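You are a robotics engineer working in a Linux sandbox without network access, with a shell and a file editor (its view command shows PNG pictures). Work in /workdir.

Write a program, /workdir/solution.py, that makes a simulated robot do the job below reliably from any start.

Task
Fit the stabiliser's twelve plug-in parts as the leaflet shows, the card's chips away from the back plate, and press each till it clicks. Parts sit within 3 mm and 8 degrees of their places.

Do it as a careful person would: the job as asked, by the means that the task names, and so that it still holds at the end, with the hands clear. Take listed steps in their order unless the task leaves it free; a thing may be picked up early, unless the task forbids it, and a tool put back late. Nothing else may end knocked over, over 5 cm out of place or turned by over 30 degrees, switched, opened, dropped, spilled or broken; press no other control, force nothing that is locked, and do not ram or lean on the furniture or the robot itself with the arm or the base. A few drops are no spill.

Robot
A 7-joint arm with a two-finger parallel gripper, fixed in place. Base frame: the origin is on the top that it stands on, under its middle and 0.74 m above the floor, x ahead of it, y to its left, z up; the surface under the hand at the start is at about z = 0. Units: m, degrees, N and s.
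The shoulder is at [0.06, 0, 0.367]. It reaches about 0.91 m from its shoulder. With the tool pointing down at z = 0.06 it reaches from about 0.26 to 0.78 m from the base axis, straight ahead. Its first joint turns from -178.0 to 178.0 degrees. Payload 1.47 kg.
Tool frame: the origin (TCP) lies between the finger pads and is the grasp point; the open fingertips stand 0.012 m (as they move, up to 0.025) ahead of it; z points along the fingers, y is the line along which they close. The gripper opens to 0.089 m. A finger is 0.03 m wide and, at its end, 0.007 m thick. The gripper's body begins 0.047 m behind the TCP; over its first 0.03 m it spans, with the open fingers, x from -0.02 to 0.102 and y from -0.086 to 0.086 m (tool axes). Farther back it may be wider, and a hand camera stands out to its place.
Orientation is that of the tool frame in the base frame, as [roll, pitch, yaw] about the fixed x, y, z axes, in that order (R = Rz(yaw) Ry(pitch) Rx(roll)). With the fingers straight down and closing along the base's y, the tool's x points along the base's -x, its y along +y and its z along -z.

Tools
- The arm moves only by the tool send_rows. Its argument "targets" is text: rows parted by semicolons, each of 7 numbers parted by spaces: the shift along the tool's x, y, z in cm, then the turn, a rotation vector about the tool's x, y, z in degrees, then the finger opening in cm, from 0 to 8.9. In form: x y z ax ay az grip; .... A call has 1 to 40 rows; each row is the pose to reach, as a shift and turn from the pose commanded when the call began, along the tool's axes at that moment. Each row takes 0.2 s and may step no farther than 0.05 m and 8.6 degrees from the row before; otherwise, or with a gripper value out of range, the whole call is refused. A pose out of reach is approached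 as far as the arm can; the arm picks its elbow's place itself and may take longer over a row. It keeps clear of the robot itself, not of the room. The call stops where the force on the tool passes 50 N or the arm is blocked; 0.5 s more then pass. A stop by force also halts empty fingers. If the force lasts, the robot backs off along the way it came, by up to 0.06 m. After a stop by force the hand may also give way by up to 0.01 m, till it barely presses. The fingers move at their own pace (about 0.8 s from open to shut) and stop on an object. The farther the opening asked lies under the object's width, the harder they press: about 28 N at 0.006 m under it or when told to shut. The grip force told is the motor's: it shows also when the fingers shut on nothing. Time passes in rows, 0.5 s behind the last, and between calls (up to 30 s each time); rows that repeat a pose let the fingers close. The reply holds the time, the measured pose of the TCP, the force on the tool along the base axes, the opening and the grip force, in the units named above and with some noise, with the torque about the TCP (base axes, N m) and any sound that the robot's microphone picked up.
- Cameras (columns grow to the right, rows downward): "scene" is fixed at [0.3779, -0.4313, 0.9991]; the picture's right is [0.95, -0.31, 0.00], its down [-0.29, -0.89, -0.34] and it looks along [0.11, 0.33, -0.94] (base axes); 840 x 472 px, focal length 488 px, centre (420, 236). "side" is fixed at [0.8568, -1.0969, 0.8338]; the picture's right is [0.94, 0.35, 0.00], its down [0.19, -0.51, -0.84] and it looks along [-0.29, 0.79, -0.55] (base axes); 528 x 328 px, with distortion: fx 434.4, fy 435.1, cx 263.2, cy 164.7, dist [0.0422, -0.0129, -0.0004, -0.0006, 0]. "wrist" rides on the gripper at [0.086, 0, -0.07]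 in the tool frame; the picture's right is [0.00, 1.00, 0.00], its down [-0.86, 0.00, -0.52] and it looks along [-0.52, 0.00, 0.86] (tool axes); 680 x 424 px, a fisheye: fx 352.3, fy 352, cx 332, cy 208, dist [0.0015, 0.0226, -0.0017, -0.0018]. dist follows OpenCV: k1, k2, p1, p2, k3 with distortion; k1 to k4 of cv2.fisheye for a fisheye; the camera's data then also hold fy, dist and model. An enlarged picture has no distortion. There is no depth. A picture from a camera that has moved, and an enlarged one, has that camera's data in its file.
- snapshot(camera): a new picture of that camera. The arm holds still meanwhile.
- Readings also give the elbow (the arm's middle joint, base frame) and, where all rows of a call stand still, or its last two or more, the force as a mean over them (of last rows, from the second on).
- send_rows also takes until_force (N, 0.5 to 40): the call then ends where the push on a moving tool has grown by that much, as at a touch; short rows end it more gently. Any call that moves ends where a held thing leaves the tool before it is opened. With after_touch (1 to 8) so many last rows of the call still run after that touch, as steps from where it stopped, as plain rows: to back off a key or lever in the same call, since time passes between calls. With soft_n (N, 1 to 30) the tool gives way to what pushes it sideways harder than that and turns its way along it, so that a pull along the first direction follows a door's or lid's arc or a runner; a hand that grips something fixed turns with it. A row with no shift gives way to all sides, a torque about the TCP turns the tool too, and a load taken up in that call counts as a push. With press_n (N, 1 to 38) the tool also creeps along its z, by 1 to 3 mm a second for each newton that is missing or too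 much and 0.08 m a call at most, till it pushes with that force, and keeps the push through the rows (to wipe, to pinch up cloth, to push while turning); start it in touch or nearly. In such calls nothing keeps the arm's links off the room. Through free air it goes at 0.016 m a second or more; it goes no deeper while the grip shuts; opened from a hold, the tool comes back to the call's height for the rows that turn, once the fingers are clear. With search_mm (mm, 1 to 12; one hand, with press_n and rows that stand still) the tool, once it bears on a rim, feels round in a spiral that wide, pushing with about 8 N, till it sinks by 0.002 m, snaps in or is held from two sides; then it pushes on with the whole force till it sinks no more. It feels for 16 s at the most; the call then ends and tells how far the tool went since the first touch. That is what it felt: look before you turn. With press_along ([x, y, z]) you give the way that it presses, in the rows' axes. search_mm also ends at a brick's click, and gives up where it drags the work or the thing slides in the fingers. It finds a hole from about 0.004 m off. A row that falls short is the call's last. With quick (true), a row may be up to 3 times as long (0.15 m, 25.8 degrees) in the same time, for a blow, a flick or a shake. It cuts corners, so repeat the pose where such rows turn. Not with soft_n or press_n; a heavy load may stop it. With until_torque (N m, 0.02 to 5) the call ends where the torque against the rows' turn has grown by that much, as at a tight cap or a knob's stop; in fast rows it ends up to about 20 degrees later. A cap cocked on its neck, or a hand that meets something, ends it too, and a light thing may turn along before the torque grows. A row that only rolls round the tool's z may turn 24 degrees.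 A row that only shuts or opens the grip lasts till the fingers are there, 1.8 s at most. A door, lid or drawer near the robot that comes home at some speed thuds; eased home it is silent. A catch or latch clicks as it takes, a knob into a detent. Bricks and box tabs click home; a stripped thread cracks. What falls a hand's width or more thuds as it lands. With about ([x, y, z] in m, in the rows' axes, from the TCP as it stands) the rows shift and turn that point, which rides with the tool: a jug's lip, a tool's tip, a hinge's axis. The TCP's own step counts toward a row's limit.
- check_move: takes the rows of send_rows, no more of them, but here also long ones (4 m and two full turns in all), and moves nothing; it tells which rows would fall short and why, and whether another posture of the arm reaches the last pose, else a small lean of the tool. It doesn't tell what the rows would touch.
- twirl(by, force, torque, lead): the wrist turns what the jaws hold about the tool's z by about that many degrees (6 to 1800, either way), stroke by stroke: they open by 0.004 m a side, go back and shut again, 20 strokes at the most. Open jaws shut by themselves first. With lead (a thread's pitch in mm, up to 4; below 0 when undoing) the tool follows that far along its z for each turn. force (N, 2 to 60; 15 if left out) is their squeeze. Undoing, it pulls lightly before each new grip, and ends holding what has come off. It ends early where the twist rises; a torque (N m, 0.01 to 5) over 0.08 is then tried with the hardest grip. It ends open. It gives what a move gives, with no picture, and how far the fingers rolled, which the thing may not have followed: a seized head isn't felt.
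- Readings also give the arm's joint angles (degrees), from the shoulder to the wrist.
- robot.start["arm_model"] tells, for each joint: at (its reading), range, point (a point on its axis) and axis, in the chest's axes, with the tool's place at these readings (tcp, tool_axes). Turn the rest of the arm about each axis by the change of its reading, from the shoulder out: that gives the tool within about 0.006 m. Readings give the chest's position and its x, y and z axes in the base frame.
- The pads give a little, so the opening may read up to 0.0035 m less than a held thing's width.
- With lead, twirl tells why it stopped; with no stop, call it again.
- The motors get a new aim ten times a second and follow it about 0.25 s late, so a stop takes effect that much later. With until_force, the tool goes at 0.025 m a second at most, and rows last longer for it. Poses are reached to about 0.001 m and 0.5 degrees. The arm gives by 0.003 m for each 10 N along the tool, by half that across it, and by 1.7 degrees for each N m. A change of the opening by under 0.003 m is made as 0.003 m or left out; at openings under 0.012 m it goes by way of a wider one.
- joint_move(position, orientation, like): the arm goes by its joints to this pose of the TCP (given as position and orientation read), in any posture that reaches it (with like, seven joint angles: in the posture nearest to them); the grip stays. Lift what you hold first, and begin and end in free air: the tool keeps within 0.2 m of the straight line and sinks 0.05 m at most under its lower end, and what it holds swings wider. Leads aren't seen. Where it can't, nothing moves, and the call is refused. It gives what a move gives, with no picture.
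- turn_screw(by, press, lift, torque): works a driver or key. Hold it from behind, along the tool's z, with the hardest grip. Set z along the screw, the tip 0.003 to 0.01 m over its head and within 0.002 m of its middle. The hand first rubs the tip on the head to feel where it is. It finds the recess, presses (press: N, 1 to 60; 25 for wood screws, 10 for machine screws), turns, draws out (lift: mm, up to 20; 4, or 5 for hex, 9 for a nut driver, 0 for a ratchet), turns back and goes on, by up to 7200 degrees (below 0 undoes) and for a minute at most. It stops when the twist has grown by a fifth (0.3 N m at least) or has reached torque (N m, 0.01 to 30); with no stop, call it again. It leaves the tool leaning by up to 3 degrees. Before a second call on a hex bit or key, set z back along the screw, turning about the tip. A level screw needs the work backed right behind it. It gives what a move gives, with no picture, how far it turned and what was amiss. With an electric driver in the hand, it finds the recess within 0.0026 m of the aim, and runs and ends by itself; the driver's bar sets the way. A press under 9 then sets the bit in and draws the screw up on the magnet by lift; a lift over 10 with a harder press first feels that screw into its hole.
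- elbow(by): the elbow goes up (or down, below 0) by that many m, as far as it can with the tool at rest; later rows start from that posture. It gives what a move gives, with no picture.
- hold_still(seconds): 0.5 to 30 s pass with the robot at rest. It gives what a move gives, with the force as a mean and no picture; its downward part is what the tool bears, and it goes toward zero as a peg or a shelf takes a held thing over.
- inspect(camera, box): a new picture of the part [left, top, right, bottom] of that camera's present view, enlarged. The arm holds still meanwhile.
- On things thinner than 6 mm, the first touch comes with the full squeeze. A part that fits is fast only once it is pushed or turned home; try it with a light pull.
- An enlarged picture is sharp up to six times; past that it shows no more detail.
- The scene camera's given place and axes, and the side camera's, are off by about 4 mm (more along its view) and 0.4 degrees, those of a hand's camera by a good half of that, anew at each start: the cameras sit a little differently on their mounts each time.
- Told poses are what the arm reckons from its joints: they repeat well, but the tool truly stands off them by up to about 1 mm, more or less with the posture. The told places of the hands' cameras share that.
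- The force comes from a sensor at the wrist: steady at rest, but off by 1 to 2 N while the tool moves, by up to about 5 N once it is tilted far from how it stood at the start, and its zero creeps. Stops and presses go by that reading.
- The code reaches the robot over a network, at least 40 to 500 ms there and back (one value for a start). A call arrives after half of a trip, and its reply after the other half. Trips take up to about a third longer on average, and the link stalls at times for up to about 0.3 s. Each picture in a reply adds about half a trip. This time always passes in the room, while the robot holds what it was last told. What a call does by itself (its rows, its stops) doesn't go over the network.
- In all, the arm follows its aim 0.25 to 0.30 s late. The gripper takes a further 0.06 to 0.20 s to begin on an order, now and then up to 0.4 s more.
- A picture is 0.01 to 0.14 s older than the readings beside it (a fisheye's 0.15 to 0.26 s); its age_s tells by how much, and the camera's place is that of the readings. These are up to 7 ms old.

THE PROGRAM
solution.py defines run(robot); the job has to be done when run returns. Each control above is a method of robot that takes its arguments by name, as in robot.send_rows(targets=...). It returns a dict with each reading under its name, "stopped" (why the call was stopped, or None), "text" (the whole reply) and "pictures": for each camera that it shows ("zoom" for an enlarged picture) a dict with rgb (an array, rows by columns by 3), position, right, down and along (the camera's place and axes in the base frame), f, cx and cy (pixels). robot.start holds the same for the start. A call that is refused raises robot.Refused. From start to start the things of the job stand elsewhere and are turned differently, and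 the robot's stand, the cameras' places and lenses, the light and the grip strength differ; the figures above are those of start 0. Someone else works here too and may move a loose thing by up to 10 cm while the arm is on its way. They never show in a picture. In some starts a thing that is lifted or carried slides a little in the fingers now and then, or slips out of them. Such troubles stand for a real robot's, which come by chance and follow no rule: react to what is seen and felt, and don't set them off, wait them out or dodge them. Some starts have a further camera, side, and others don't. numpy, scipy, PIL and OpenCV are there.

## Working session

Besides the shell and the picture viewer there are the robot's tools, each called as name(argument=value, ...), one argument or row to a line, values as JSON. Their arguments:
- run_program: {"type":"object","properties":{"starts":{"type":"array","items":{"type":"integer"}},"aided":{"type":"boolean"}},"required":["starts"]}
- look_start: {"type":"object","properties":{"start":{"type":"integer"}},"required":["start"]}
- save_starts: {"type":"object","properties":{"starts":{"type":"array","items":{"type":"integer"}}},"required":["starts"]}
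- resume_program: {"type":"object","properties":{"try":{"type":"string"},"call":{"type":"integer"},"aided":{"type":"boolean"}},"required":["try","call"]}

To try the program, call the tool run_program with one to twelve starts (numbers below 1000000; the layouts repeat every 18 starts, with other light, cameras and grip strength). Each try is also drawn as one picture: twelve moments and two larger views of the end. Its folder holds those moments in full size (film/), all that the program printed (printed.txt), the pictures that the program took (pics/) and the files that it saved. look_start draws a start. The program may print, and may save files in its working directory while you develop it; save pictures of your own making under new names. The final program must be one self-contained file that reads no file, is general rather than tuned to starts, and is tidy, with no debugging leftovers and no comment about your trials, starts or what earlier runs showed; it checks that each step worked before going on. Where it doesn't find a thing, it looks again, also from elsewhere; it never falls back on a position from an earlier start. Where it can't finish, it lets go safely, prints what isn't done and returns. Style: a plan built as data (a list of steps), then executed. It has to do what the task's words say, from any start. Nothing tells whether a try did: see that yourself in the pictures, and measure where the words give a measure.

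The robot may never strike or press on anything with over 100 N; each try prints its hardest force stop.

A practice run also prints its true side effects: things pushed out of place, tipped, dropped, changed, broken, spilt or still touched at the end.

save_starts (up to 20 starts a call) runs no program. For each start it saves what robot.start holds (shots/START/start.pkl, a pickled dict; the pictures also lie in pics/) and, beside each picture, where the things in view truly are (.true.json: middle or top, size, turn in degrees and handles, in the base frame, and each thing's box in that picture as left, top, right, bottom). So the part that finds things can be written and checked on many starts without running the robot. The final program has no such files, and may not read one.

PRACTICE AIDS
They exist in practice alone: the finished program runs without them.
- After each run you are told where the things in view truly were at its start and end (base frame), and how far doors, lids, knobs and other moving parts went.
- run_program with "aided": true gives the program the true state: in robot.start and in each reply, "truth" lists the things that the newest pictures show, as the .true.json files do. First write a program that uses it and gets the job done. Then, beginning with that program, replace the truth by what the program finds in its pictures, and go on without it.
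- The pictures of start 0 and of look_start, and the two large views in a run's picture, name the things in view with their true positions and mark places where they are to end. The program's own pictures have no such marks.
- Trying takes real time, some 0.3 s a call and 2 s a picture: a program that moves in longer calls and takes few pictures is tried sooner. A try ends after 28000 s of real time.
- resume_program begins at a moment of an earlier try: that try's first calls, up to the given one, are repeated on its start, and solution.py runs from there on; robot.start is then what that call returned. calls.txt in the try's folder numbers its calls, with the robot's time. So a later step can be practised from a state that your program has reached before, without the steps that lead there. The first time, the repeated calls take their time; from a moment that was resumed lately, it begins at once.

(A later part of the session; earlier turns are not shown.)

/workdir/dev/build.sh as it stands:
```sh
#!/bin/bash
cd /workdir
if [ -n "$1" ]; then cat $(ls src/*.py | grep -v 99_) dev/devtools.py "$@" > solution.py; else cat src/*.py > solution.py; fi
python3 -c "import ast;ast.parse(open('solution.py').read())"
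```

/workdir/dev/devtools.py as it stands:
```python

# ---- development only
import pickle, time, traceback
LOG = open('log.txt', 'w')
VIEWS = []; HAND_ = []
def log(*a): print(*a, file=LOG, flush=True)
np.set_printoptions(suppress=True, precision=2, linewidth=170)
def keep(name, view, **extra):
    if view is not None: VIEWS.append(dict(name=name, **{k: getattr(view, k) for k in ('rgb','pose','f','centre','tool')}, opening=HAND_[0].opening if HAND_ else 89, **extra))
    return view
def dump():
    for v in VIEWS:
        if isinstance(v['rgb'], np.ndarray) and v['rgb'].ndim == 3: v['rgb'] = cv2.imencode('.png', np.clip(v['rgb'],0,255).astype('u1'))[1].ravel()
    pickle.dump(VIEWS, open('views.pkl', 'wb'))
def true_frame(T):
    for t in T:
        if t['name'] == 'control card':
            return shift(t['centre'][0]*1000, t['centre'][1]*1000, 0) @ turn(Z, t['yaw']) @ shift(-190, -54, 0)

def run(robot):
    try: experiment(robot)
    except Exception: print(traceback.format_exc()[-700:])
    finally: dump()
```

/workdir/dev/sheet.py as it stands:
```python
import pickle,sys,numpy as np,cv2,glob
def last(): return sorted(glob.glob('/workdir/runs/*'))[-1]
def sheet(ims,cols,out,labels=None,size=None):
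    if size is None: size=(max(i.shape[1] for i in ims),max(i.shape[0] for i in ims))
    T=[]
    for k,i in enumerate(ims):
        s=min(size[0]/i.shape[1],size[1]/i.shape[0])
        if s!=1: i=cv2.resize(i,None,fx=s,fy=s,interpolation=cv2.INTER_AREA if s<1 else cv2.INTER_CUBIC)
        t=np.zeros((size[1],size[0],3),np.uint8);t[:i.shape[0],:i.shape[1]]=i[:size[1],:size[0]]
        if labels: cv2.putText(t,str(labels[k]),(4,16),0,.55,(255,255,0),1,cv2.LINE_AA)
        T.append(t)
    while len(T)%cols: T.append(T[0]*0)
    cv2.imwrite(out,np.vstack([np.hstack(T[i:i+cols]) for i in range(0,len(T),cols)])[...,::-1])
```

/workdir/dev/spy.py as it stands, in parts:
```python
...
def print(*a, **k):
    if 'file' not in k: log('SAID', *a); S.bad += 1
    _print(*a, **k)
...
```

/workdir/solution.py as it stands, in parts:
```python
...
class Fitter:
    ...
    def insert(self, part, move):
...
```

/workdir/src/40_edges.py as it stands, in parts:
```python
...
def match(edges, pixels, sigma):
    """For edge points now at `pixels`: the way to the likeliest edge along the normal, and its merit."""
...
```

run_program(
  starts=[263,453,423,441,439,424],
  aided=true,
)

```text
start 263: the program ran to its end; ended at 1219 s after 634 calls; force stops 0; side effects: none; picture: runs/058_start263/film.png
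truly, at the start (base frame, m): blue relay middle [0.41, 0.126, 0.022], turned 99.0 degrees; orange relay middle [0.39, 0.165, 0.022], turned -16.0 degrees; black relay middle [0.476, 0.114, 0.022], turned 64.0 degrees; cartridge fuse middle [0.385, 0.025, 0.023], turned -45.0 degrees; cartridge fuse middle [0.336, 0.074, 0.023], turned -45.0 degrees; fuse cover middle [0.331, -0.023, 0.023], turned -45.0 degrees; control card middle [0.712, -0.179, 0.034], turned -45.0 degrees; green link block middle [0.673, -0.197, 0.018], turned 37.0 degrees; grey link block middle [0.72, -0.229, 0.018], turned 126.0 degrees; pilot lamp middle [0.563, -0.321, 0.019], turned -100.0 degrees; heat sink middle [0.504, -0.256, 0.016], turned -14.0 degrees; trimmer cap middle [0.609, -0.309, 0.019], turned -116.0 degrees; stabiliser chassis middle [0.539, -0.083, 0.036], turned -45.0 degrees; stabiliser job board middle [0.53, -0.092, 0.011], turned -45.0 degrees; stabiliser leaflet middle [0.712, 0.101, 0.133], turned -45.0 degrees
truly, at the end (base frame, m): blue relay middle [0.482, -0.02, 0.045], turned -45.0 degrees; orange relay middle [0.515, -0.054, 0.045], turned -45.0 degrees; black relay middle [0.548, -0.087, 0.045], turned -45.0 degrees; cartridge fuse middle [0.455, -0.066, 0.037], turned -45.0 degrees; cartridge fuse middle [0.436, -0.084, 0.036], turned 135.0 degrees; fuse cover middle [0.446, -0.075, 0.035], turned 45.0 degrees; control card middle [0.595, -0.129, 0.046], turned -45.0 degrees; green link block middle [0.485, -0.131, 0.035], turned 135.0 degrees; grey link block middle [0.518, -0.164, 0.035], turned 135.0 degrees; pilot lamp middle [0.507, -0.104, 0.036], turned -132.0 degrees; heat sink middle [0.546, -0.136, 0.036], turned -45.0 degrees; trimmer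 cap middle [0.559, -0.191, 0.041], turned 167.0 degrees
All twelve parts are fitted.

start 453: the program ran to its end; ended at 965 s after 598 calls; force stops 0; side effects: none; picture: runs/058_start453/film.png
truly, at the start (base frame, m): blue relay middle [0.272, 0.199, 0.022], turned 9.0 degrees; orange relay middle [0.215, 0.301, 0.022], turned 78.0 degrees; black relay middle [0.46, 0.408, 0.022], turned 86.0 degrees; cartridge fuse middle [0.255, 0.24, 0.023], turned 0.0 degrees; cartridge fuse middle [0.185, 0.24, 0.023], turned 0.0 degrees; fuse cover middle [0.231, 0.135, 0.023], turned -64.0 degrees; control card middle [0.63, 0.326, 0.034], turned 0.0 degrees; green link block middle [0.592, 0.378, 0.018], turned 58.0 degrees; grey link block middle [0.695, 0.327, 0.018], turned -47.0 degrees; pilot lamp middle [0.64, 0.174, 0.019], turned -126.0 degrees; heat sink middle [0.632, 0.115, 0.016], turned 152.0 degrees; trimmer cap middle [0.665, 0.375, 0.019], turned 114.0 degrees
truly, at the end (base frame, m): blue relay middle [0.355, 0.276, 0.045], turned -180.0 degrees; orange relay middle [0.402, 0.276, 0.045], turned -179.0 degrees; black relay middle [0.449, 0.276, 0.045], turned -179.0 degrees; cartridge fuse middle [0.369, 0.199, 0.036], turned -180.0 degrees; cartridge fuse middle [0.369, 0.225, 0.037], turned 0.0 degrees; fuse cover middle [0.368, 0.212, 0.035], turned -90.0 degrees; control card middle [0.512, 0.279, 0.046], turned 0.0 degrees; green link block middle [0.435, 0.2, 0.035], turned 180.0 degrees; grey link block middle [0.482, 0.2, 0.035], turned -180.0 degrees; pilot lamp middle [0.432, 0.235, 0.036], turned -94.0 degrees; heat sink middle [0.482, 0.24, 0.036], turned 180.0 degrees; trimmer cap middle [0.53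, 0.21, 0.041], turned 21.0 degrees
All twelve parts are fitted.

start 423: the program ran to its end; ended at 1337 s after 687 calls; force stops 0; side effects: none; picture: runs/058_start423/film.png
truly, at the start (base frame, m): blue relay middle [0.272, 0.144, 0.022], turned 166.0 degrees; orange relay middle [0.25, 0.329, 0.022], turned -175.0 degrees; black relay middle [0.311, 0.369, 0.018], turned 90.0 degrees; cartridge fuse middle [0.305, 0.19, 0.023], turned 0.0 degrees; cartridge fuse middle [0.235, 0.19, 0.023], turned 0.0 degrees; fuse cover middle [0.384, 0.08, 0.023], turned 172.0 degrees; control card middle [0.68, 0.276, 0.034], turned 0.0 degrees; green link block middle [0.67, 0.31, 0.018], turned -43.0 degrees; grey link block middle [0.734, 0.339, 0.018], turned -118.0 degrees; pilot lamp middle [0.626, 0.074, 0.019], turned -140.0 degrees; heat sink middle [0.769, 0.285, 0.016], turned -59.0 degrees; trimmer cap middle [0.757, 0.197, 0.019], turned 141.0 degrees; stabiliser chassis middle [0.49, 0.222, 0.036], turned 0.0 degrees; stabiliser job board middle [0.49, 0.21, 0.011], turned 0.0 degrees; stabiliser leaflet middle [0.49, 0.48, 0.133], turned 0.0 degrees
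truly, at the end (base frame, m): blue relay middle [0.405, 0.226, 0.045], turned 0.0 degrees; orange relay middle [0.452, 0.226, 0.045], turned -1.0 degrees; black relay middle [0.499, 0.226, 0.045], turned 0.0 degrees; cartridge fuse middle [0.418, 0.175, 0.036], turned 0.0 degrees; cartridge fuse middle [0.418, 0.149, 0.036], turned 0.0 degrees; fuse cover middle [0.418, 0.162, 0.035], turned 180.0 degrees; control card middle [0.562, 0.229, 0.046], turned 0.0 degrees; green link block middle [0.485, 0.15, 0.035], turned 180.0 degrees; grey link block middle [0.532, 0.15, 0.035], turned 180.0 degrees; pilot lamp middle [0.482, 0.185, 0.036], turned -122.0 degrees; heat sink middle [0.532, 0.19, 0.036], turned 0.0 degrees; trimmer cap middle [0.58, 0.16, 0.041], turned 7.0 degrees
All twelve parts are fitted.

start 441: the program ran to its end; ended at 1324 s after 725 calls; force stops 0; side effects: none; picture: runs/058_start441/film.png
truly, at the start (base frame, m): blue relay middle [0.272, 0.144, 0.022], turned 166.0 degrees; orange relay middle [0.25, 0.329, 0.022], turned -175.0 degrees; black relay middle [0.311, 0.369, 0.018], turned 90.0 degrees; cartridge fuse middle [0.305, 0.19, 0.023], turned 0.0 degrees; cartridge fuse middle [0.235, 0.19, 0.023], turned 0.0 degrees; fuse cover middle [0.384, 0.08, 0.023], turned 172.0 degrees; control card middle [0.68, 0.276, 0.034], turned 0.0 degrees; green link block middle [0.67, 0.31, 0.018], turned -43.0 degrees; grey link block middle [0.734, 0.339, 0.018], turned -118.0 degrees; pilot lamp middle [0.626, 0.074, 0.019], turned -140.0 degrees; heat sink middle [0.769, 0.285, 0.016], turned -59.0 degrees; trimmer cap middle [0.757, 0.197, 0.019], turned 141.0 degrees; stabiliser chassis middle [0.49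, 0.222, 0.036], turned 0.0 degrees; stabiliser job board middle [0.49, 0.21, 0.011], turned 0.0 degrees; stabiliser leaflet middle [0.49, 0.48, 0.133], turned 0.0 degrees
truly, at the end (base frame, m): blue relay middle [0.405, 0.226, 0.045], turned -180.0 degrees; orange relay middle [0.452, 0.226, 0.045], turned -180.0 degrees; black relay middle [0.499, 0.226, 0.045], turned 180.0 degrees; cartridge fuse middle [0.418, 0.149, 0.036], turned 0.0 degrees; cartridge fuse middle [0.418, 0.175, 0.036], turned 0.0 degrees; fuse cover middle [0.418, 0.162, 0.035], turned 180.0 degrees; control card middle [0.562, 0.229, 0.046], turned 0.0 degrees; green link block middle [0.485, 0.15, 0.035], turned 0.0 degrees; grey link block middle [0.532, 0.15, 0.035], turned 0.0 degrees; pilot lamp middle [0.482, 0.185, 0.036], turned -121.0 degrees; heat sink middle [0.532, 0.19, 0.036], turned 0.0 degrees; trimmer cap middle [0.58, 0.16, 0.041], turned 12.0 degrees
grey link block: it slipped out of the fingers
All twelve parts are fitted.

start 439: the program ran to its end; ended at 1170 s after 691 calls; force stops 0; side effects: none; picture: runs/058_start439/film.png
truly, at the start (base frame, m): blue relay middle [0.53, 0.408, 0.022], turned -63.0 degrees; orange relay middle [0.725, 0.338, 0.022], turned -164.0 degrees; black relay middle [0.625, 0.309, 0.022], turned -56.0 degrees; cartridge fuse middle [0.59, 0.392, 0.023], turned -135.0 degrees; cartridge fuse middle [0.64, 0.442, 0.023], turned -135.0 degrees; fuse cover middle [0.437, 0.42, 0.023], turned 146.0 degrees; control card middle [0.386, 0.066, 0.034], turned -135.0 degrees; green link block middle [0.385, 0.131, 0.018], turned -60.0 degrees; grey link block middle [0.248, 0.168, 0.018], turned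 175.0 degrees; pilot lamp middle [0.295, 0.263, 0.019], turned -56.0 degrees; heat sink middle [0.334, -0.015, 0.016], turned -163.0 degrees; trimmer cap middle [0.233, 0.217, 0.019], turned -119.0 degrees; stabiliser job board middle [0.474, 0.247, 0.011], turned -135.0 degrees; stabiliser chassis middle [0.482, 0.239, 0.036], turned -135.0 degrees
truly, at the end (base frame, m): blue relay middle [0.545, 0.296, 0.045], turned 45.0 degrees; orange relay middle [0.513, 0.263, 0.045], turned 45.0 degrees; black relay middle [0.479, 0.23, 0.045], turned 45.0 degrees; cartridge fuse middle [0.5, 0.323, 0.037], turned -135.0 degrees; cartridge fuse middle [0.482, 0.342, 0.037], turned -135.0 degrees; fuse cover middle [0.491, 0.333, 0.035], turned 135.0 degrees; control card middle [0.436, 0.183, 0.046], turned -135.0 degrees; green link block middle [0.435, 0.294, 0.035], turned -135.0 degrees; grey link block middle [0.402, 0.26, 0.035], turned -135.0 degrees; pilot lamp middle [0.462, 0.271, 0.036], turned 1.0 degrees; heat sink middle [0.43, 0.232, 0.036], turned -136.0 degrees; trimmer cap middle [0.375, 0.219, 0.041], turned 125.0 degrees
blue relay: it no longer lies where it was seen
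All twelve parts are fitted.

start 424: the program ran to its end; ended at 1419 s after 794 calls; force stops 0; side effects: none; picture: runs/058_start424/film.png
truly, at the start (base frame, m): blue relay middle [0.286, 0.239, 0.022], turned 50.0 degrees; orange relay middle [0.169, 0.448, 0.022], turned 21.0 degrees; black relay middle [0.419, 0.449, 0.022], turned 73.0 degrees; cartridge fuse middle [0.255, 0.29, 0.023], turned 0.0 degrees; cartridge fuse middle [0.185, 0.29, 0.023], turned 0.0 degrees; fuse cover middle [0.262, 0.172, 0.023], turned -173.0 degrees; control card middle [0.63, 0.376, 0.034], turned 0.0 degrees; green link block middle [0.495, 0.444, 0.018], turned 104.0 degrees; grey link block middle [0.67, 0.43, 0.018], turned -171.0 degrees; pilot lamp middle [0.727, 0.242, 0.019], turned -126.0 degrees; heat sink middle [0.59, 0.227, 0.016], turned 167.0 degrees; trimmer cap middle [0.649, 0.232, 0.019], turned -86.0 degrees; stabiliser chassis middle [0.44, 0.322, 0.036], turned 0.0 degrees; stabiliser job board middle [0.44, 0.31, 0.011], turned 0.0 degrees
truly, at the end (base frame, m): blue relay middle [0.355, 0.326, 0.045], turned 0.0 degrees; orange relay middle [0.402, 0.326, 0.045], turned 0.0 degrees; black relay middle [0.449, 0.326, 0.045], turned 0.0 degrees; cartridge fuse middle [0.368, 0.275, 0.036], turned 180.0 degrees; cartridge fuse middle [0.368, 0.249, 0.036], turned 0.0 degrees; fuse cover middle [0.368, 0.262, 0.035], turned -90.0 degrees; control card middle [0.512, 0.329, 0.046], turned 0.0 degrees; green link block middle [0.435, 0.25, 0.035], turned -179.0 degrees; grey link block middle [0.482, 0.25, 0.035], turned 0.0 degrees; pilot lamp middle [0.432, 0.285, 0.036], turned -156.0 degrees; heat sink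 middle [0.482, 0.29, 0.036], turned 0.0 degrees; trimmer cap middle [0.53, 0.26, 0.041], turned -72.0 degrees
blue relay: the fingers did not close on it
All twelve parts are fitted.
```

```bash
cd /workdir && cp /tmp/solution_054.py solution.py; dev/show.sh 055; for d in runs/055*; do echo $d; grep " study " $d/log.txt | awk -F"[][]" '{print $2}' | tr -d "'" | awk -F, 'NF>2 || 0' ; done
```

```text
== 055*
runs/055*
Traceback (most recent call last):
  File "<stdin>", line 3, in <module>
FileNotFoundError: [Errno 2] No such file or directory: '/workdir/runs/055*/log.txt'
grep: runs/055*/log.txt: No such file or directory
```

```bash
cd /workdir && dev/show.sh 058 | grep -E "==|<|\(|survey" | cut -c1-200; python3 - <<'EOF'
import glob,re
for d in sorted(glob.glob('/workdir/runs/058*')):
    print(d[-8:]);cur=None
    for l in open(d+'/log.txt'):
        m=re.match(r' *(\d+) ([A-Z ]+) real',l)
        if m: cur=m.group(2).lower()
        if ' study ' in l:
            w=re.findall(r"'([^']*)'",l);o,mm,c=map(float,w[-1].split('/'))
            if len(w)>2 or o<.65 or c<0.05: print('  ',l.split()[0],cur,l.split()[2],w,l[l.index(' at '):].strip())
EOF
grep -n -B8 -A6 "did not close" runs/058_start424/log.txt | cut -c1-200
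```

```text
== 058_start263
 F F survey
99 orange relay: UP6.5 (117 flip astray) F SE0.2 p p snap p
572 pilot lamp: UP9.3 F F SE1.0 p snap p <634 All twelve parts are fitted.>
== 058_start423
 F F survey
44 blue relay: UP6.3 (61 flip astray) F SE0.2 snap
566 heat sink: UP15.2 SE0.8 (614 in hand [-0.2 -0.   3.8] truth-est [-1.3 -0.3  1.4]) snap p
623 pilot lamp: UP10.1 SE1.0 p snap p <687 All twelve parts are fitted.>
== 058_start424
 F F survey
44 blue relay: UP9.9 F <59 the fingers did not close on it> (68 study no) survey (81 swing off) LY12.0 UP6.3 F F SE0.2 snap
707 pilot lamp: LY13.1 UP8.0 F F SE1.0 snap <794 All twelve parts are fitted.>
== 058_start439
 F F survey
43 blue relay: UP6.7 <52 it no longer lies where it was seen> (60 study no) survey LY11.6 UP6.4 SE0.2 snap
364 fuse cover: SE0.4 (383 in hand [-0.6  0.   9.5] truth-est [-0.3  0.3  3.1]) p snap p
577 heat sink: UP11.5 (584 flip astray) (584 swing no) SE0.8 p snap p
632 pilot lamp: UP8.7 SE1.0 p snap p <691 All twelve parts are fitted.>
== 058_start441
 F F survey
44 blue relay: UP6.3 (63 flip astray) F SE0.2 p p snap p
184 black relay: LY12.3 UP6.4 F F SE0.2 (252 in hand [-0.3  0.1  5.8] truth-est [-0.2  0.3  1.8]) p p snap p p
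328 fuse cover: SE0.8 (347 in hand [-0.   0.   8.1] truth-est [-0.  -0.4  1.3]) snap p
468 grey link block: LY15.9 UP8.6 [0.0/20.3  stopped in row 18: the held thing left the tool] <509 it slipped out of the fingers> survey UP9.7 SE0.1 snap
660 pilot lamp: UP10.4 SE1.0 p snap p <725 All twelve parts are fitted.>
== 058_start453
 survey
41 blue relay: (43 swing off) UP6.5 SE0.2 snap
283 fuse cover: SE2.9 (293 swing no) p snap p
541 pilot lamp: UP10.4 SE1.0 p snap p <598 All twelve parts are fitted.>
start263
   218 rear fuse True ['0.65/1.16/0.91', '0.63/1.20/0.86'] at [-185.   -32.8   22.9] up [ 0  0 10] truth-est [-0.7  0.4  0.3]
start423
start424
   68 blue relay False ['0.29/0.39/-0.98', '0.25/0.36/-0.99'] at [-154.2  -84.1   21.3] up [-10   0   0] truth-est [-80.   -0.9   1.1]
start439
   60 blue relay False ['0.13/0.19/-0.99', '0.14/0.20/-1.00'] at [-153.   -85.4   21.5] up [-10   0   0] truth-est [52.  38.2  0.5]
   607 heat sink True ['0.65/1.29/0.72', '0.62/1.26/0.53'] at [  39.8 -290.1   12.7] up [ 0  0 10] truth-est [ 0.1 -0.4 -0. ]
start441
   636 heat sink True ['0.68/1.22/0.70', '0.64/1.28/0.64'] at [   2.2 -290.    12.6] up [ 0  0 10] truth-est [-0.5 -0.4 -0. ]
start453
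   229 rear fuse True ['0.68/1.29/0.86', '0.61/1.24/0.84'] at [-254.8  -30.9   22.9] up [ 0  0 10] truth-est [-0.6 -0.   0.3]
1-  14  flip ok [ 17.  23.  14. 116.  10.  50.  54.] -> [ 66.  30.   2. 164.  41. -56.  12.] [ 98.  33. -28. 167.  30. -48.  31.]
2-  18  flip ok [ 66.  30.   3. 164.  41. -56.  12.] -> [ 38.  25.   0. 110.   1.  55.   3.] [ 48.  25. -12. 110.   7.  55.  -1.]
3-  44  survey; missing []
4-  44 BLUE RELAY real 89
5-  52  study True ['0.97/1.12/0.88', '0.90/1.05/0.85'] at [-154.   -84.1   21.9] up [-10   0   0] truth-est [-0.2  0.1  0.5]
6-  52  move upright cost 9.9 w 28 10 16 lean -15 68 tip [ 3.9 -0.  21.5]
7-  53  flip ok [ 50.   9.  -2. 145.  -4.  41.  -9.] -> [ 43.   9.  -0. 157. -73.  11. -62.] [ 54.   9. -10. 158. -71.  10. -63.]
8-  55  glance 0.96 [-0.3 -0.  -0.6]
9:  59 SAID blue relay: the fingers did not close on it
10-  61 BLUE RELAY real 113
11-  68  study False ['0.29/0.39/-0.98', '0.25/0.36/-0.99'] at [-154.2  -84.1   21.3] up [-10   0   0] truth-est [-80.   -0.9   1.1]
12-  78  survey; missing []
13-  81  swing True [ 18.  -2.  46. 160. -22.  32. -37.] -> [ 38.  -1.  26. 159. -23.  32. -36.]
14-  88  study True ['0.98/1.13/0.82', '0.77/0.91/0.79'] at [-233.8  -84.6   22. ] up [-10   0   0] truth-est [-0.4 -0.7  0.5]
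15-  88  move lying cost 12.0 w 28 16 16 lean -10 -10 tip [-4.9 -0.  23.4]
```

```bash
cd /workdir && dev/build.sh && awk 'length>120' solution.py | wc -l && grep -n "spy\|RESUME\|open(\|truth" solution.py; diff /tmp/solution_054.py solution.py; md5sum solution.py
```

```text
0
182a183
>     white: float = 255.0        # the value of what is overexposed
259a261,269
> def burnt_out(rgb, white, colour):
>     """From 0 to 1, how well pixels whose red alone is cut off at `white` suit that colour."""
>     like = np.zeros(rgb.shape[:-1], np.float32)
>     cut = (rgb[..., 0] > 0.96 * white) & (rgb[..., 1] < 0.96 * white)
>     like[cut] = np.max([likeness(tint(rgb[cut] * (more, 1, 1)), colour) for more in (1.2, 1.45, 1.75, 2.1)], 0)
>     like[cut] *= 1 - likeness(tint(rgb[cut]), "wood")
>     return like
> 
> 
636c646
<         like = likeness(tints[rows], colour)
---
>         like = np.maximum(likeness(tints[rows], colour), burnt_out(profile[rows], edges.view.white, colour))
898a909
>         self.white = view.white
909,910c920,923
<         glare = np.clip((light - 150) / 25, 0, 1) * (1 - likeness(tint(self.rgb), "wood"))     # it hides any colour
<         like = np.max([likeness(tint(self.rgb), colour), 0.55 * tinged(self.rgb, colour), 0.48 * glare], 0)
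---
>         glare = np.clip((light - min(150, 0.8 * self.white)) / 25, 0, 1)    # it hides any colour
>         glare *= 1 - likeness(tint(self.rgb), "wood")
>         like = np.max([likeness(tint(self.rgb), colour), 0.9 * burnt_out(self.rgb, self.white, colour),
>                        0.55 * tinged(self.rgb, colour), 0.48 * glare], 0)
1354c1367
<                     np.array([picture["cx"], picture["cy"]]))
---
>                     np.array([picture["cx"], picture["cy"]]), white=255 * self.gains[camera].min())
8b74b364edbaee49d6b9ce18d6e3b432  solution.py
```

run_program(
  starts=[265,266,267,268,269,270],
)

```text
start 265: the program ran to its end; ended at 1477 s after 713 calls; force stops 0; side effects: none; picture: runs/059_start265/film.png
truly, at the start (base frame, m): blue relay middle [0.211, 0.355, 0.022], turned 116.0 degrees; orange relay middle [0.201, 0.436, 0.022], turned 56.0 degrees; black relay middle [0.273, 0.343, 0.022], turned 137.0 degrees; cartridge fuse middle [0.255, 0.29, 0.023], turned 0.0 degrees; cartridge fuse middle [0.185, 0.29, 0.023], turned 0.0 degrees; fuse cover middle [0.269, 0.192, 0.023], turned 121.0 degrees; control card middle [0.63, 0.376, 0.034], turned 0.0 degrees; green link block middle [0.595, 0.436, 0.018], turned -62.0 degrees; grey link block middle [0.63, 0.164, 0.018], turned -133.0 degrees; pilot lamp middle [0.59, 0.171, 0.019], turned 57.0 degrees; heat sink middle [0.674, 0.43, 0.016], turned 2.0 degrees; trimmer cap middle [0.497, 0.193, 0.019], turned -38.0 degrees; stabiliser job board middle [0.44, 0.31, 0.011], turned 0.0 degrees; stabiliser chassis middle [0.44, 0.322, 0.036], turned 0.0 degrees
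truly, at the end (base frame, m): blue relay middle [0.355, 0.326, 0.045], turned 0.0 degrees; orange relay middle [0.402, 0.326, 0.045], turned 0.0 degrees; black relay middle [0.449, 0.326, 0.045], turned -180.0 degrees; cartridge fuse middle [0.368, 0.275, 0.037], turned 180.0 degrees; cartridge fuse middle [0.368, 0.249, 0.037], turned 180.0 degrees; fuse cover middle [0.368, 0.262, 0.035], turned 180.0 degrees; control card middle [0.512, 0.329, 0.046], turned 0.0 degrees; green link block middle [0.435, 0.25, 0.035], turned 180.0 degrees; grey link block middle [0.482, 0.25, 0.035], turned 0.0 degrees; pilot lamp middle [0.432, 0.285, 0.036], turned -23.0 degrees; heat sink middle [0.482, 0.29, 0.036], turned 0.0 degrees; trimmer cap middle [0.53, 0.26, 0.041], turned 117.0 degrees
blue relay: it no longer lies where it was seen
rear fuse: it slipped out of the fingers
front fuse: it slipped out of the fingers
All twelve parts are fitted.

start 266: the program ran to its end; ended at 1186 s after 637 calls; force stops 0; side effects: none; picture: runs/059_start266/film.png
truly, at the start (base frame, m): blue relay middle [0.166, 0.372, 0.022], turned 144.0 degrees; orange relay middle [0.196, 0.304, 0.022], turned 26.0 degrees; black relay middle [0.27, 0.28, 0.022], turned 56.0 degrees; cartridge fuse middle [0.255, 0.24, 0.023], turned 0.0 degrees; cartridge fuse middle [0.185, 0.24, 0.023], turned 0.0 degrees; fuse cover middle [0.268, 0.136, 0.023], turned -111.0 degrees; control card middle [0.63, 0.326, 0.034], turned 0.0 degrees; green link block middle [0.622, 0.393, 0.018], turned 12.0 degrees; grey link block middle [0.555, 0.124, 0.018], turned 14.0 degrees; pilot lamp middle [0.709, 0.378, 0.019], turned -95.0 degrees; heat sink middle [0.613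, 0.156, 0.016], turned 75.0 degrees; trimmer cap middle [0.692, 0.31, 0.019], turned -18.0 degrees
truly, at the end (base frame, m): blue relay middle [0.355, 0.276, 0.045], turned -180.0 degrees; orange relay middle [0.402, 0.276, 0.045], turned 1.0 degrees; black relay middle [0.449, 0.275, 0.045], turned 0.0 degrees; cartridge fuse middle [0.369, 0.225, 0.036], turned 0.0 degrees; cartridge fuse middle [0.368, 0.199, 0.037], turned 180.0 degrees; fuse cover middle [0.368, 0.212, 0.035], turned -90.0 degrees; control card middle [0.512, 0.279, 0.046], turned 0.0 degrees; green link block middle [0.435, 0.2, 0.035], turned 0.0 degrees; grey link block middle [0.482, 0.2, 0.035], turned 0.0 degrees; pilot lamp middle [0.432, 0.235, 0.036], turned 44.0 degrees; heat sink middle [0.482, 0.24, 0.036], turned 180.0 degrees; trimmer cap middle [0.53, 0.21, 0.041], turned 29.0 degrees
heat sink: it slipped out of the fingers
All twelve parts are fitted.

start 267: the program ran to its end; ended at 1126 s after 660 calls; force stops 0; side effects: none; picture: runs/059_start267/film.png
truly, at the start (base frame, m): blue relay middle [0.219, 0.386, 0.022], turned 105.0 degrees; orange relay middle [0.257, 0.442, 0.022], turned 52.0 degrees; black relay middle [0.319, 0.446, 0.022], turned 45.0 degrees; cartridge fuse middle [0.305, 0.29, 0.023], turned 0.0 degrees; cartridge fuse middle [0.235, 0.29, 0.023], turned 0.0 degrees; fuse cover middle [0.322, 0.204, 0.023], turned 0.0 degrees; control card middle [0.68, 0.376, 0.034], turned 0.0 degrees; green link block middle [0.698, 0.452, 0.018], turned 140.0 degrees; grey link block middle [0.646, 0.128, 0.012], turned 37.0 degrees; pilot lamp middle [0.382, 0.198, 0.019], turned 174.0 degrees; heat sink middle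 [0.592, 0.195, 0.016], turned -176.0 degrees; trimmer cap middle [0.65, 0.217, 0.019], turned -46.0 degrees; stabiliser chassis middle [0.49, 0.322, 0.036], turned 0.0 degrees; stabiliser job board middle [0.49, 0.31, 0.011], turned 0.0 degrees; stabiliser leaflet middle [0.49, 0.58, 0.133], turned 0.0 degrees
truly, at the end (base frame, m): blue relay middle [0.405, 0.326, 0.045], turned 0.0 degrees; orange relay middle [0.452, 0.326, 0.045], turned 0.0 degrees; black relay middle [0.499, 0.326, 0.045], turned 0.0 degrees; cartridge fuse middle [0.418, 0.275, 0.036], turned 180.0 degrees; cartridge fuse middle [0.418, 0.249, 0.036], turned 0.0 degrees; fuse cover middle [0.418, 0.262, 0.035], turned -90.0 degrees; control card middle [0.562, 0.329, 0.046], turned 0.0 degrees; green link block middle [0.485, 0.25, 0.035], turned 0.0 degrees; grey link block middle [0.532, 0.25, 0.035], turned 180.0 degrees; pilot lamp middle [0.482, 0.285, 0.036], turned 143.0 degrees; heat sink middle [0.532, 0.29, 0.036], turned -180.0 degrees; trimmer cap middle [0.58, 0.26, 0.041], turned -41.0 degrees
All twelve parts are fitted.

start 268: the program ran to its end; ended at 1319 s after 769 calls; force stops 0; side effects: none; picture: runs/059_start268/film.png
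truly, at the start (base frame, m): blue relay middle [0.207, 0.347, 0.022], turned 11.0 degrees; orange relay middle [0.411, 0.148, 0.022], turned 49.0 degrees; black relay middle [0.333, 0.315, 0.022], turned 97.0 degrees; cartridge fuse middle [0.305, 0.24, 0.023], turned 0.0 degrees; cartridge fuse middle [0.235, 0.24, 0.023], turned 0.0 degrees; fuse cover middle [0.321, 0.157, 0.023], turned 31.0 degrees; control card middle [0.68, 0.326, 0.034], turned 0.0 degrees; green link block middle [0.618, 0.426, 0.012], turned 179.0 degrees; grey link block middle [0.734, 0.387, 0.018], turned -159.0 degrees; pilot lamp middle [0.749, 0.289, 0.019], turned 69.0 degrees; heat sink middle [0.62, 0.143, 0.016], turned 40.0 degrees; trimmer cap middle [0.729, 0.229, 0.019], turned 107.0 degrees; stabiliser leaflet middle [0.49, 0.53, 0.133], turned 0.0 degrees
truly, at the end (base frame, m): blue relay middle [0.405, 0.276, 0.045], turned -180.0 degrees; orange relay middle [0.452, 0.276, 0.045], turned -180.0 degrees; black relay middle [0.499, 0.275, 0.046], turned 180.0 degrees; cartridge fuse middle [0.419, 0.225, 0.036], turned 180.0 degrees; cartridge fuse middle [0.418, 0.199, 0.036], turned 0.0 degrees; fuse cover middle [0.418, 0.212, 0.035], turned 90.0 degrees; control card middle [0.562, 0.279, 0.046], turned 0.0 degrees; green link block middle [0.485, 0.2, 0.035], turned 0.0 degrees; grey link block middle [0.532, 0.2, 0.035], turned 0.0 degrees; pilot lamp middle [0.482, 0.235, 0.036], turned 148.0 degrees; heat sink middle [0.532, 0.24, 0.036], turned -179.0 degrees; trimmer cap middle [0.58, 0.21, 0.041], turned 104.0 degrees
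rear fuse: it slipped out of the fingers
green link block: it slipped out of the fingers
All twelve parts are fitted.

start 269: the program ran to its end; ended at 1152 s after 660 calls; force stops 0; side effects: none; picture: runs/059_start269/film.png
truly, at the start (base frame, m): blue relay middle [0.121, 0.415, 0.022], turned 168.0 degrees; orange relay middle [0.118, 0.351, 0.022], turned 48.0 degrees; black relay middle [0.206, 0.404, 0.022], turned 146.0 degrees; cartridge fuse middle [0.205, 0.29, 0.023], turned 0.0 degrees; cartridge fuse middle [0.135, 0.29, 0.023], turned 0.0 degrees; fuse cover middle [0.219, 0.188, 0.023], turned -24.0 degrees; control card middle [0.58, 0.376, 0.034], turned 0.0 degrees; green link block middle [0.491, 0.453, 0.018], turned 69.0 degrees; grey link block middle [0.584, 0.237, 0.018], turned 133.0 degrees; pilot lamp middle [0.66, 0.277, 0.019], turned -56.0 degrees; heat sink middle [0.551, 0.171, 0.016], turned -164.0 degrees; trimmer cap middle [0.664, 0.407, 0.019], turned -26.0 degrees; stabiliser chassis middle [0.39, 0.322, 0.036], turned 0.0 degrees; stabiliser leaflet middle [0.39, 0.58, 0.133], turned 0.0 degrees; stabiliser job board middle [0.39, 0.31, 0.011], turned 0.0 degrees
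truly, at the end (base frame, m): blue relay middle [0.305, 0.326, 0.045], turned 0.0 degrees; orange relay middle [0.352, 0.325, 0.045], turned 0.0 degrees; black relay middle [0.399, 0.325, 0.046], turned -180.0 degrees; cartridge fuse middle [0.319, 0.275, 0.036], turned 180.0 degrees; cartridge fuse middle [0.318, 0.249, 0.036], turned 180.0 degrees; fuse cover middle [0.318, 0.262, 0.035], turned 90.0 degrees; control card middle [0.462, 0.329, 0.046], turned 0.0 degrees; green link block middle [0.385, 0.25, 0.035], turned 0.0 degrees; grey link block middle [0.432, 0.25, 0.035], turned 180.0 degrees; pilot lamp middle [0.382, 0.285, 0.036], turned -146.0 degrees; heat sink middle [0.432, 0.29, 0.036], turned 0.0 degrees; trimmer cap middle [0.48, 0.26, 0.041], turned -25.0 degrees
All twelve parts are fitted.

start 270: the program ran to its end; ended at 974 s after 621 calls; force stops 0; side effects: none; picture: runs/059_start270/film.png
truly, at the start (base frame, m): blue relay middle [0.442, 0.187, 0.022], turned 33.0 degrees; orange relay middle [0.343, -0.02, 0.022], turned 61.0 degrees; black relay middle [0.486, 0.152, 0.022], turned 28.0 degrees; cartridge fuse middle [0.385, 0.025, 0.023], turned -45.0 degrees; cartridge fuse middle [0.336, 0.074, 0.023], turned -45.0 degrees; fuse cover middle [0.318, -0.09, 0.023], turned 93.0 degrees; control card middle [0.712, -0.179, 0.034], turned -45.0 degrees; green link block middle [0.645, -0.004, 0.018], turned -33.0 degrees; grey link block middle [0.683, -0.289, 0.018], turned -125.0 degrees; pilot lamp middle [0.565, -0.273, 0.019], turned -105.0 degrees; heat sink middle [0.511, -0.232, 0.016], turned 57.0 degrees; trimmer cap middle [0.771, -0.23, 0.019], turned 14.0 degrees; stabiliser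 chassis middle [0.539, -0.083, 0.036], turned -45.0 degrees; stabiliser job board middle [0.53, -0.092, 0.011], turned -45.0 degrees; stabiliser leaflet middle [0.721, 0.099, 0.133], turned -45.0 degrees
truly, at the end (base frame, m): blue relay middle [0.482, -0.021, 0.045], turned -45.0 degrees; orange relay middle [0.515, -0.054, 0.045], turned -45.0 degrees; black relay middle [0.549, -0.087, 0.045], turned -45.0 degrees; cartridge fuse middle [0.455, -0.066, 0.036], turned -45.0 degrees; cartridge fuse middle [0.437, -0.084, 0.036], turned -45.0 degrees; fuse cover middle [0.446, -0.075, 0.035], turned 135.0 degrees; control card middle [0.595, -0.129, 0.046], turned -45.0 degrees; green link block middle [0.485, -0.131, 0.035], turned 135.0 degrees; grey link block middle [0.518, -0.164, 0.035], turned 135.0 degrees; pilot lamp middle [0.507, -0.104, 0.036], turned -101.0 degrees; heat sink middle [0.546, -0.136, 0.036], turned 135.0 degrees; trimmer cap middle [0.559, -0.191, 0.041], turned 153.0 degrees
All twelve parts are fitted.
```

run_program(
  starts=[271,272,273,274,275,276],
)

```text
start 271: the program ran to its end; ended at 1312 s after 690 calls; force stops 0; side effects: none; picture: runs/060_start271/film.png
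truly, at the start (base frame, m): blue relay middle [0.424, 0.12, 0.022], turned 22.0 degrees; orange relay middle [0.425, 0.046, 0.022], turned 20.0 degrees; black relay middle [0.65, -0.081, 0.022], turned 21.0 degrees; cartridge fuse middle [0.385, -0.046, 0.023], turned -45.0 degrees; cartridge fuse middle [0.336, 0.004, 0.023], turned -45.0 degrees; fuse cover middle [0.32, -0.066, 0.023], turned 33.0 degrees; control card middle [0.712, -0.25, 0.034], turned -45.0 degrees; green link block middle [0.75, -0.237, 0.018], turned -166.0 degrees; grey link block middle [0.488, -0.316, 0.018], turned -64.0 degrees; pilot lamp middle [0.675, -0.371, 0.019], turned -144.0 degrees; heat sink middle [0.778, -0.302, 0.016], turned -173.0 degrees; trimmer cap middle [0.725, -0.31, 0.019], turned 69.0 degrees
truly, at the end (base frame, m): blue relay middle [0.482, -0.091, 0.045], turned 135.0 degrees; orange relay middle [0.515, -0.124, 0.045], turned 135.0 degrees; black relay middle [0.548, -0.158, 0.045], turned 135.0 degrees; cartridge fuse middle [0.455, -0.137, 0.036], turned -45.0 degrees; cartridge fuse middle [0.437, -0.156, 0.036], turned 135.0 degrees; fuse cover middle [0.446, -0.146, 0.035], turned 45.0 degrees; control card middle [0.595, -0.2, 0.046], turned -45.0 degrees; green link block middle [0.485, -0.202, 0.035], turned -46.0 degrees; grey link block middle [0.518, -0.235, 0.035], turned 135.0 degrees; pilot lamp middle [0.507, -0.175, 0.036], turned -14.0 degrees; heat sink middle [0.546, -0.207, 0.036], turned 135.0 degrees; trimmer cap middle [0.559, -0.262, 0.041], turned 53.0 degrees
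trimmer cap: the fingers did not close on it
All twelve parts are fitted.

start 272: the program ran to its end; ended at 1070 s after 614 calls; force stops 0; side effects: none; picture: runs/060_start272/film.png
truly, at the start (base frame, m): blue relay middle [0.302, 0.194, 0.022], turned -152.0 degrees; orange relay middle [0.1, 0.424, 0.022], turned 120.0 degrees; black relay middle [0.213, 0.398, 0.022], turned 171.0 degrees; cartridge fuse middle [0.205, 0.29, 0.023], turned 0.0 degrees; cartridge fuse middle [0.135, 0.29, 0.023], turned 0.0 degrees; fuse cover middle [0.168, 0.232, 0.023], turned 168.0 degrees; control card middle [0.58, 0.376, 0.034], turned 0.0 degrees; green link block middle [0.6, 0.302, 0.018], turned -71.0 degrees; grey link block middle [0.556, 0.164, 0.018], turned -160.0 degrees; pilot lamp middle [0.621, 0.256, 0.019], turned 67.0 degrees; heat sink middle [0.584, 0.197, 0.016], turned -9.0 degrees; trimmer cap middle [0.679, 0.261, 0.019], turned -149.0 degrees; stabiliser leaflet middle [0.39, 0.58, 0.133], turned 0.0 degrees; stabiliser chassis middle [0.39, 0.322, 0.036], turned 0.0 degrees; stabiliser job board middle [0.39, 0.31, 0.011], turned 0.0 degrees
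truly, at the end (base frame, m): blue relay middle [0.305, 0.326, 0.045], turned 180.0 degrees; orange relay middle [0.352, 0.326, 0.045], turned 0.0 degrees; black relay middle [0.399, 0.326, 0.045], turned 180.0 degrees; cartridge fuse middle [0.319, 0.275, 0.036], turned 180.0 degrees; cartridge fuse middle [0.319, 0.249, 0.036], turned 180.0 degrees; fuse cover middle [0.318, 0.262, 0.035], turned -90.0 degrees; control card middle [0.462, 0.329, 0.046], turned 0.0 degrees; green link block middle [0.385, 0.25, 0.035], turned 0.0 degrees; grey link block middle [0.432, 0.25, 0.035], turned 0.0 degrees; pilot lamp middle [0.382, 0.285, 0.036], turned -138.0 degrees; heat sink middle [0.432, 0.29, 0.036], turned 0.0 degrees; trimmer cap middle [0.48, 0.26, 0.041], turned 138.0 degrees
trimmer cap: the fingers did not close on it
All twelve parts are fitted.

start 273: the program ran to its end; ended at 1178 s after 722 calls; force stops 0; side effects: none; picture: runs/060_start273/film.png
truly, at the start (base frame, m): blue relay middle [0.272, 0.199, 0.022], turned 9.0 degrees; orange relay middle [0.215, 0.301, 0.022], turned 78.0 degrees; black relay middle [0.46, 0.408, 0.022], turned 86.0 degrees; cartridge fuse middle [0.255, 0.24, 0.023], turned 0.0 degrees; cartridge fuse middle [0.185, 0.24, 0.023], turned 0.0 degrees; fuse cover middle [0.231, 0.135, 0.023], turned -64.0 degrees; control card middle [0.63, 0.326, 0.034], turned 0.0 degrees; green link block middle [0.592, 0.378, 0.018], turned 58.0 degrees; grey link block middle [0.695, 0.327, 0.018], turned -47.0 degrees; pilot lamp middle [0.64, 0.174, 0.019], turned -126.0 degrees; heat sink middle [0.632, 0.115, 0.016], turned 152.0 degrees; trimmer cap middle [0.665, 0.375, 0.019], turned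 114.0 degrees
truly, at the end (base frame, m): blue relay middle [0.355, 0.276, 0.045], turned -180.0 degrees; orange relay middle [0.402, 0.276, 0.045], turned 1.0 degrees; black relay middle [0.449, 0.276, 0.045], turned -180.0 degrees; cartridge fuse middle [0.369, 0.199, 0.036], turned 180.0 degrees; cartridge fuse middle [0.368, 0.225, 0.036], turned 0.0 degrees; fuse cover middle [0.368, 0.212, 0.035], turned -90.0 degrees; control card middle [0.512, 0.279, 0.046], turned 0.0 degrees; green link block middle [0.435, 0.2, 0.035], turned 180.0 degrees; grey link block middle [0.482, 0.2, 0.035], turned -180.0 degrees; pilot lamp middle [0.432, 0.235, 0.036], turned -128.0 degrees; heat sink middle [0.482, 0.24, 0.036], turned 180.0 degrees; trimmer cap middle [0.53, 0.21, 0.041], turned -164.0 degrees
control card: it slipped out of the fingers
trimmer cap: it slipped out of the fingers
All twelve parts are fitted.

start 274: the program ran to its end; ended at 1236 s after 695 calls; force stops 0; side effects: none; picture: runs/060_start274/film.png
truly, at the start (base frame, m): blue relay middle [0.408, 0.151, 0.022], turned 51.0 degrees; orange relay middle [0.25, 0.27, 0.022], turned 102.0 degrees; black relay middle [0.339, 0.343, 0.022], turned 76.0 degrees; cartridge fuse middle [0.305, 0.24, 0.023], turned 0.0 degrees; cartridge fuse middle [0.235, 0.24, 0.023], turned 0.0 degrees; fuse cover middle [0.3, 0.168, 0.023], turned 0.0 degrees; control card middle [0.68, 0.326, 0.034], turned 0.0 degrees; green link block middle [0.571, 0.395, 0.018], turned -20.0 degrees; grey link block middle [0.769, 0.367, 0.018], turned 91.0 degrees; pilot lamp middle [0.638, 0.082, 0.008], turned -124.0 degrees; heat sink middle [0.585, 0.145, 0.016], turned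 11.0 degrees; trimmer cap middle [0.721, 0.288, 0.019], turned 140.0 degrees; stabiliser chassis middle [0.49, 0.272, 0.036], turned 0.0 degrees; stabiliser job board middle [0.49, 0.26, 0.011], turned 0.0 degrees
truly, at the end (base frame, m): blue relay middle [0.405, 0.276, 0.045], turned 0.0 degrees; orange relay middle [0.452, 0.276, 0.045], turned 180.0 degrees; black relay middle [0.499, 0.276, 0.045], turned 0.0 degrees; cartridge fuse middle [0.419, 0.225, 0.036], turned 0.0 degrees; cartridge fuse middle [0.418, 0.199, 0.037], turned 0.0 degrees; fuse cover middle [0.418, 0.212, 0.035], turned 90.0 degrees; control card middle [0.562, 0.279, 0.046], turned 0.0 degrees; green link block middle [0.485, 0.2, 0.035], turned 0.0 degrees; grey link block middle [0.532, 0.2, 0.035], turned 0.0 degrees; pilot lamp middle [0.482, 0.235, 0.036], turned 55.0 degrees; heat sink middle [0.532, 0.24, 0.036], turned 0.0 degrees; trimmer cap middle [0.58, 0.21, 0.041], turned -116.0 degrees
rear fuse: it slipped out of the fingers
All twelve parts are fitted.

start 275: the program ran to its end; ended at 1127 s after 645 calls; force stops 0; side effects: none; picture: runs/060_start275/film.png
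truly, at the start (base frame, m): blue relay middle [0.246, 0.366, 0.022], turned 41.0 degrees; orange relay middle [0.26, 0.301, 0.022], turned 145.0 degrees; black relay middle [0.326, 0.356, 0.022], turned 85.0 degrees; cartridge fuse middle [0.305, 0.24, 0.023], turned 0.0 degrees; cartridge fuse middle [0.235, 0.24, 0.023], turned 0.0 degrees; fuse cover middle [0.275, 0.15, 0.023], turned -93.0 degrees; control card middle [0.68, 0.326, 0.034], turned 0.0 degrees; green link block middle [0.7, 0.377, 0.018], turned -158.0 degrees; grey link block middle [0.508, 0.152, 0.018], turned 72.0 degrees; pilot lamp middle [0.568, 0.125, 0.019], turned 26.0 degrees; heat sink middle [0.617, 0.147, 0.016], turned -163.0 degrees; trimmer cap middle [0.726, 0.294, 0.019], turned -76.0 degrees; stabiliser chassis middle [0.49, 0.272, 0.036], turned 0.0 degrees; stabiliser job board middle [0.49, 0.26, 0.011], turned 0.0 degrees
truly, at the end (base frame, m): blue relay middle [0.405, 0.275, 0.046], turned 0.0 degrees; orange relay middle [0.452, 0.275, 0.045], turned -180.0 degrees; black relay middle [0.499, 0.276, 0.045], turned 0.0 degrees; cartridge fuse middle [0.418, 0.225, 0.036], turned 0.0 degrees; cartridge fuse middle [0.418, 0.199, 0.036], turned 0.0 degrees; fuse cover middle [0.418, 0.212, 0.035], turned 0.0 degrees; control card middle [0.562, 0.278, 0.046], turned 0.0 degrees; green link block middle [0.485, 0.2, 0.035], turned 0.0 degrees; grey link block middle [0.532, 0.2, 0.035], turned 0.0 degrees; pilot lamp middle [0.482, 0.235, 0.036], turned -166.0 degrees; heat sink middle [0.532, 0.24, 0.036], turned -180.0 degrees; trimmer cap middle [0.58, 0.21, 0.041], turned 47.0 degrees
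All twelve parts are fitted.

start 276: the program ran to its end; ended at 1158 s after 703 calls; force stops 1, the hardest at 50 N; side effects: none; picture: runs/060_start276/film.png
truly, at the start (base frame, m): blue relay middle [0.503, -0.146, 0.022], turned -151.0 degrees; orange relay middle [0.742, -0.111, 0.022], turned 88.0 degrees; black relay middle [0.72, -0.273, 0.022], turned 84.0 degrees; cartridge fuse middle [0.695, -0.24, 0.023], turned -180.0 degrees; cartridge fuse middle [0.765, -0.24, 0.023], turned -180.0 degrees; fuse cover middle [0.663, -0.112, 0.023], turned -50.0 degrees; control card middle [0.32, -0.326, 0.034], turned -180.0 degrees; green link block middle [0.668, -0.273, 0.018], turned -134.0 degrees; grey link block middle [0.233, -0.368, 0.018], turned -107.0 degrees; pilot lamp middle [0.448, -0.146, 0.019], turned -96.0 degrees; heat sink middle [0.285, -0.384, 0.016], turned -156.0 degrees; trimmer cap middle [0.37, -0.111, 0.019], turned -16.0 degrees; stabiliser job board middle [0.51, -0.26, 0.011], turned -180.0 degrees; stabiliser chassis middle [0.51, -0.272, 0.036], turned -180.0 degrees; stabiliser leaflet middle [0.522, -0.527, 0.133], turned 179.0 degrees
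truly, at the end (base frame, m): blue relay middle [0.595, -0.276, 0.045], turned 180.0 degrees; orange relay middle [0.548, -0.276, 0.045], turned 180.0 degrees; black relay middle [0.501, -0.276, 0.045], turned 179.0 degrees; cartridge fuse middle [0.582, -0.199, 0.036], turned 180.0 degrees; cartridge fuse middle [0.582, -0.225, 0.037], turned 180.0 degrees; fuse cover middle [0.582, -0.212, 0.035], turned 0.0 degrees; control card middle [0.438, -0.279, 0.046], turned 180.0 degrees; green link block middle [0.515, -0.2, 0.035], turned 180.0 degrees; grey link block middle [0.468, -0.2, 0.035], turned 180.0 degrees; pilot lamp middle [0.518, -0.235, 0.036], turned 119.0 degrees; heat sink middle [0.468, -0.24, 0.036], turned 0.0 degrees; trimmer cap middle [0.42, -0.21, 0.041], turned -16.0 degrees
rear fuse: it slipped out of the fingers
All twelve parts are fitted.
```

```bash
cd /workdir && cat > dev/w4.py <<'EOF'
import sys,glob,cv2,re,numpy as np
sys.path.insert(0,'/workdir/dev')
from sheet import sheet
I=[];L=[]
for run in ('060_start271','060_start272'):
    d='/workdir/runs/'+run
    calls=[int(l.split()[0]) for l in open(d+'/calls.txt') if l.strip().endswith('inspect')]
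    F=sorted(glob.glob(d+'/pics/*_zoom.png'),key=lambda f:int(re.findall(r'(\d+)_zoom',f)[0]));M=dict(zip(calls,F))
    Y=[]
    for c in calls:
        if c<350: continue
        im=cv2.imread(M[c])
        if 680 not in im.shape: continue
        h=cv2.cvtColor(im,cv2.COLOR_BGR2HSV);y=((h[...,0]>19)&(h[...,0]<34)&(h[...,1]>150))[150:530,150:530].mean()
        if y>0.12: Y.append(c)
    C=[c for c in calls if Y[0]<=c and 680 in cv2.imread(M[c]).shape][:8]
    I+=[cv2.imread(M[c])[...,::-1] for c in C];L+=C
d='/workdir/runs/060_start273'
calls=[int(l.split()[0]) for l in open(d+'/calls.txt') if l.strip().endswith('inspect')]
F=sorted(glob.glob(d+'/pics/*_zoom.png'),key=lambda f:int(re.findall(r'(\d+)_zoom',f)[0]))
sheet(I,8,'/workdir/dev/out.png',L,(190,190))
a=cv2.imread('/workdir/dev/out.png');b=[cv2.imread(f) for f in (F[-1],F[-3])]
b=[cv2.resize(x,(int(x.shape[1]*560/x.shape[0]),560)) for x in b];b=np.hstack(b)[:,:a.shape[1]]
cv2.imwrite('/workdir/dev/out.png',np.vstack([a,np.pad(b,((0,0),(0,a.shape[1]-b.shape[1]),(0,0)))]))
EOF
python3 dev/w4.py; md5sum solution.py runs/060_start276/solution.py
```

```text
8b74b364edbaee49d6b9ce18d6e3b432  solution.py
8b74b364edbaee49d6b9ce18d6e3b432  runs/060_start276/solution.py
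```

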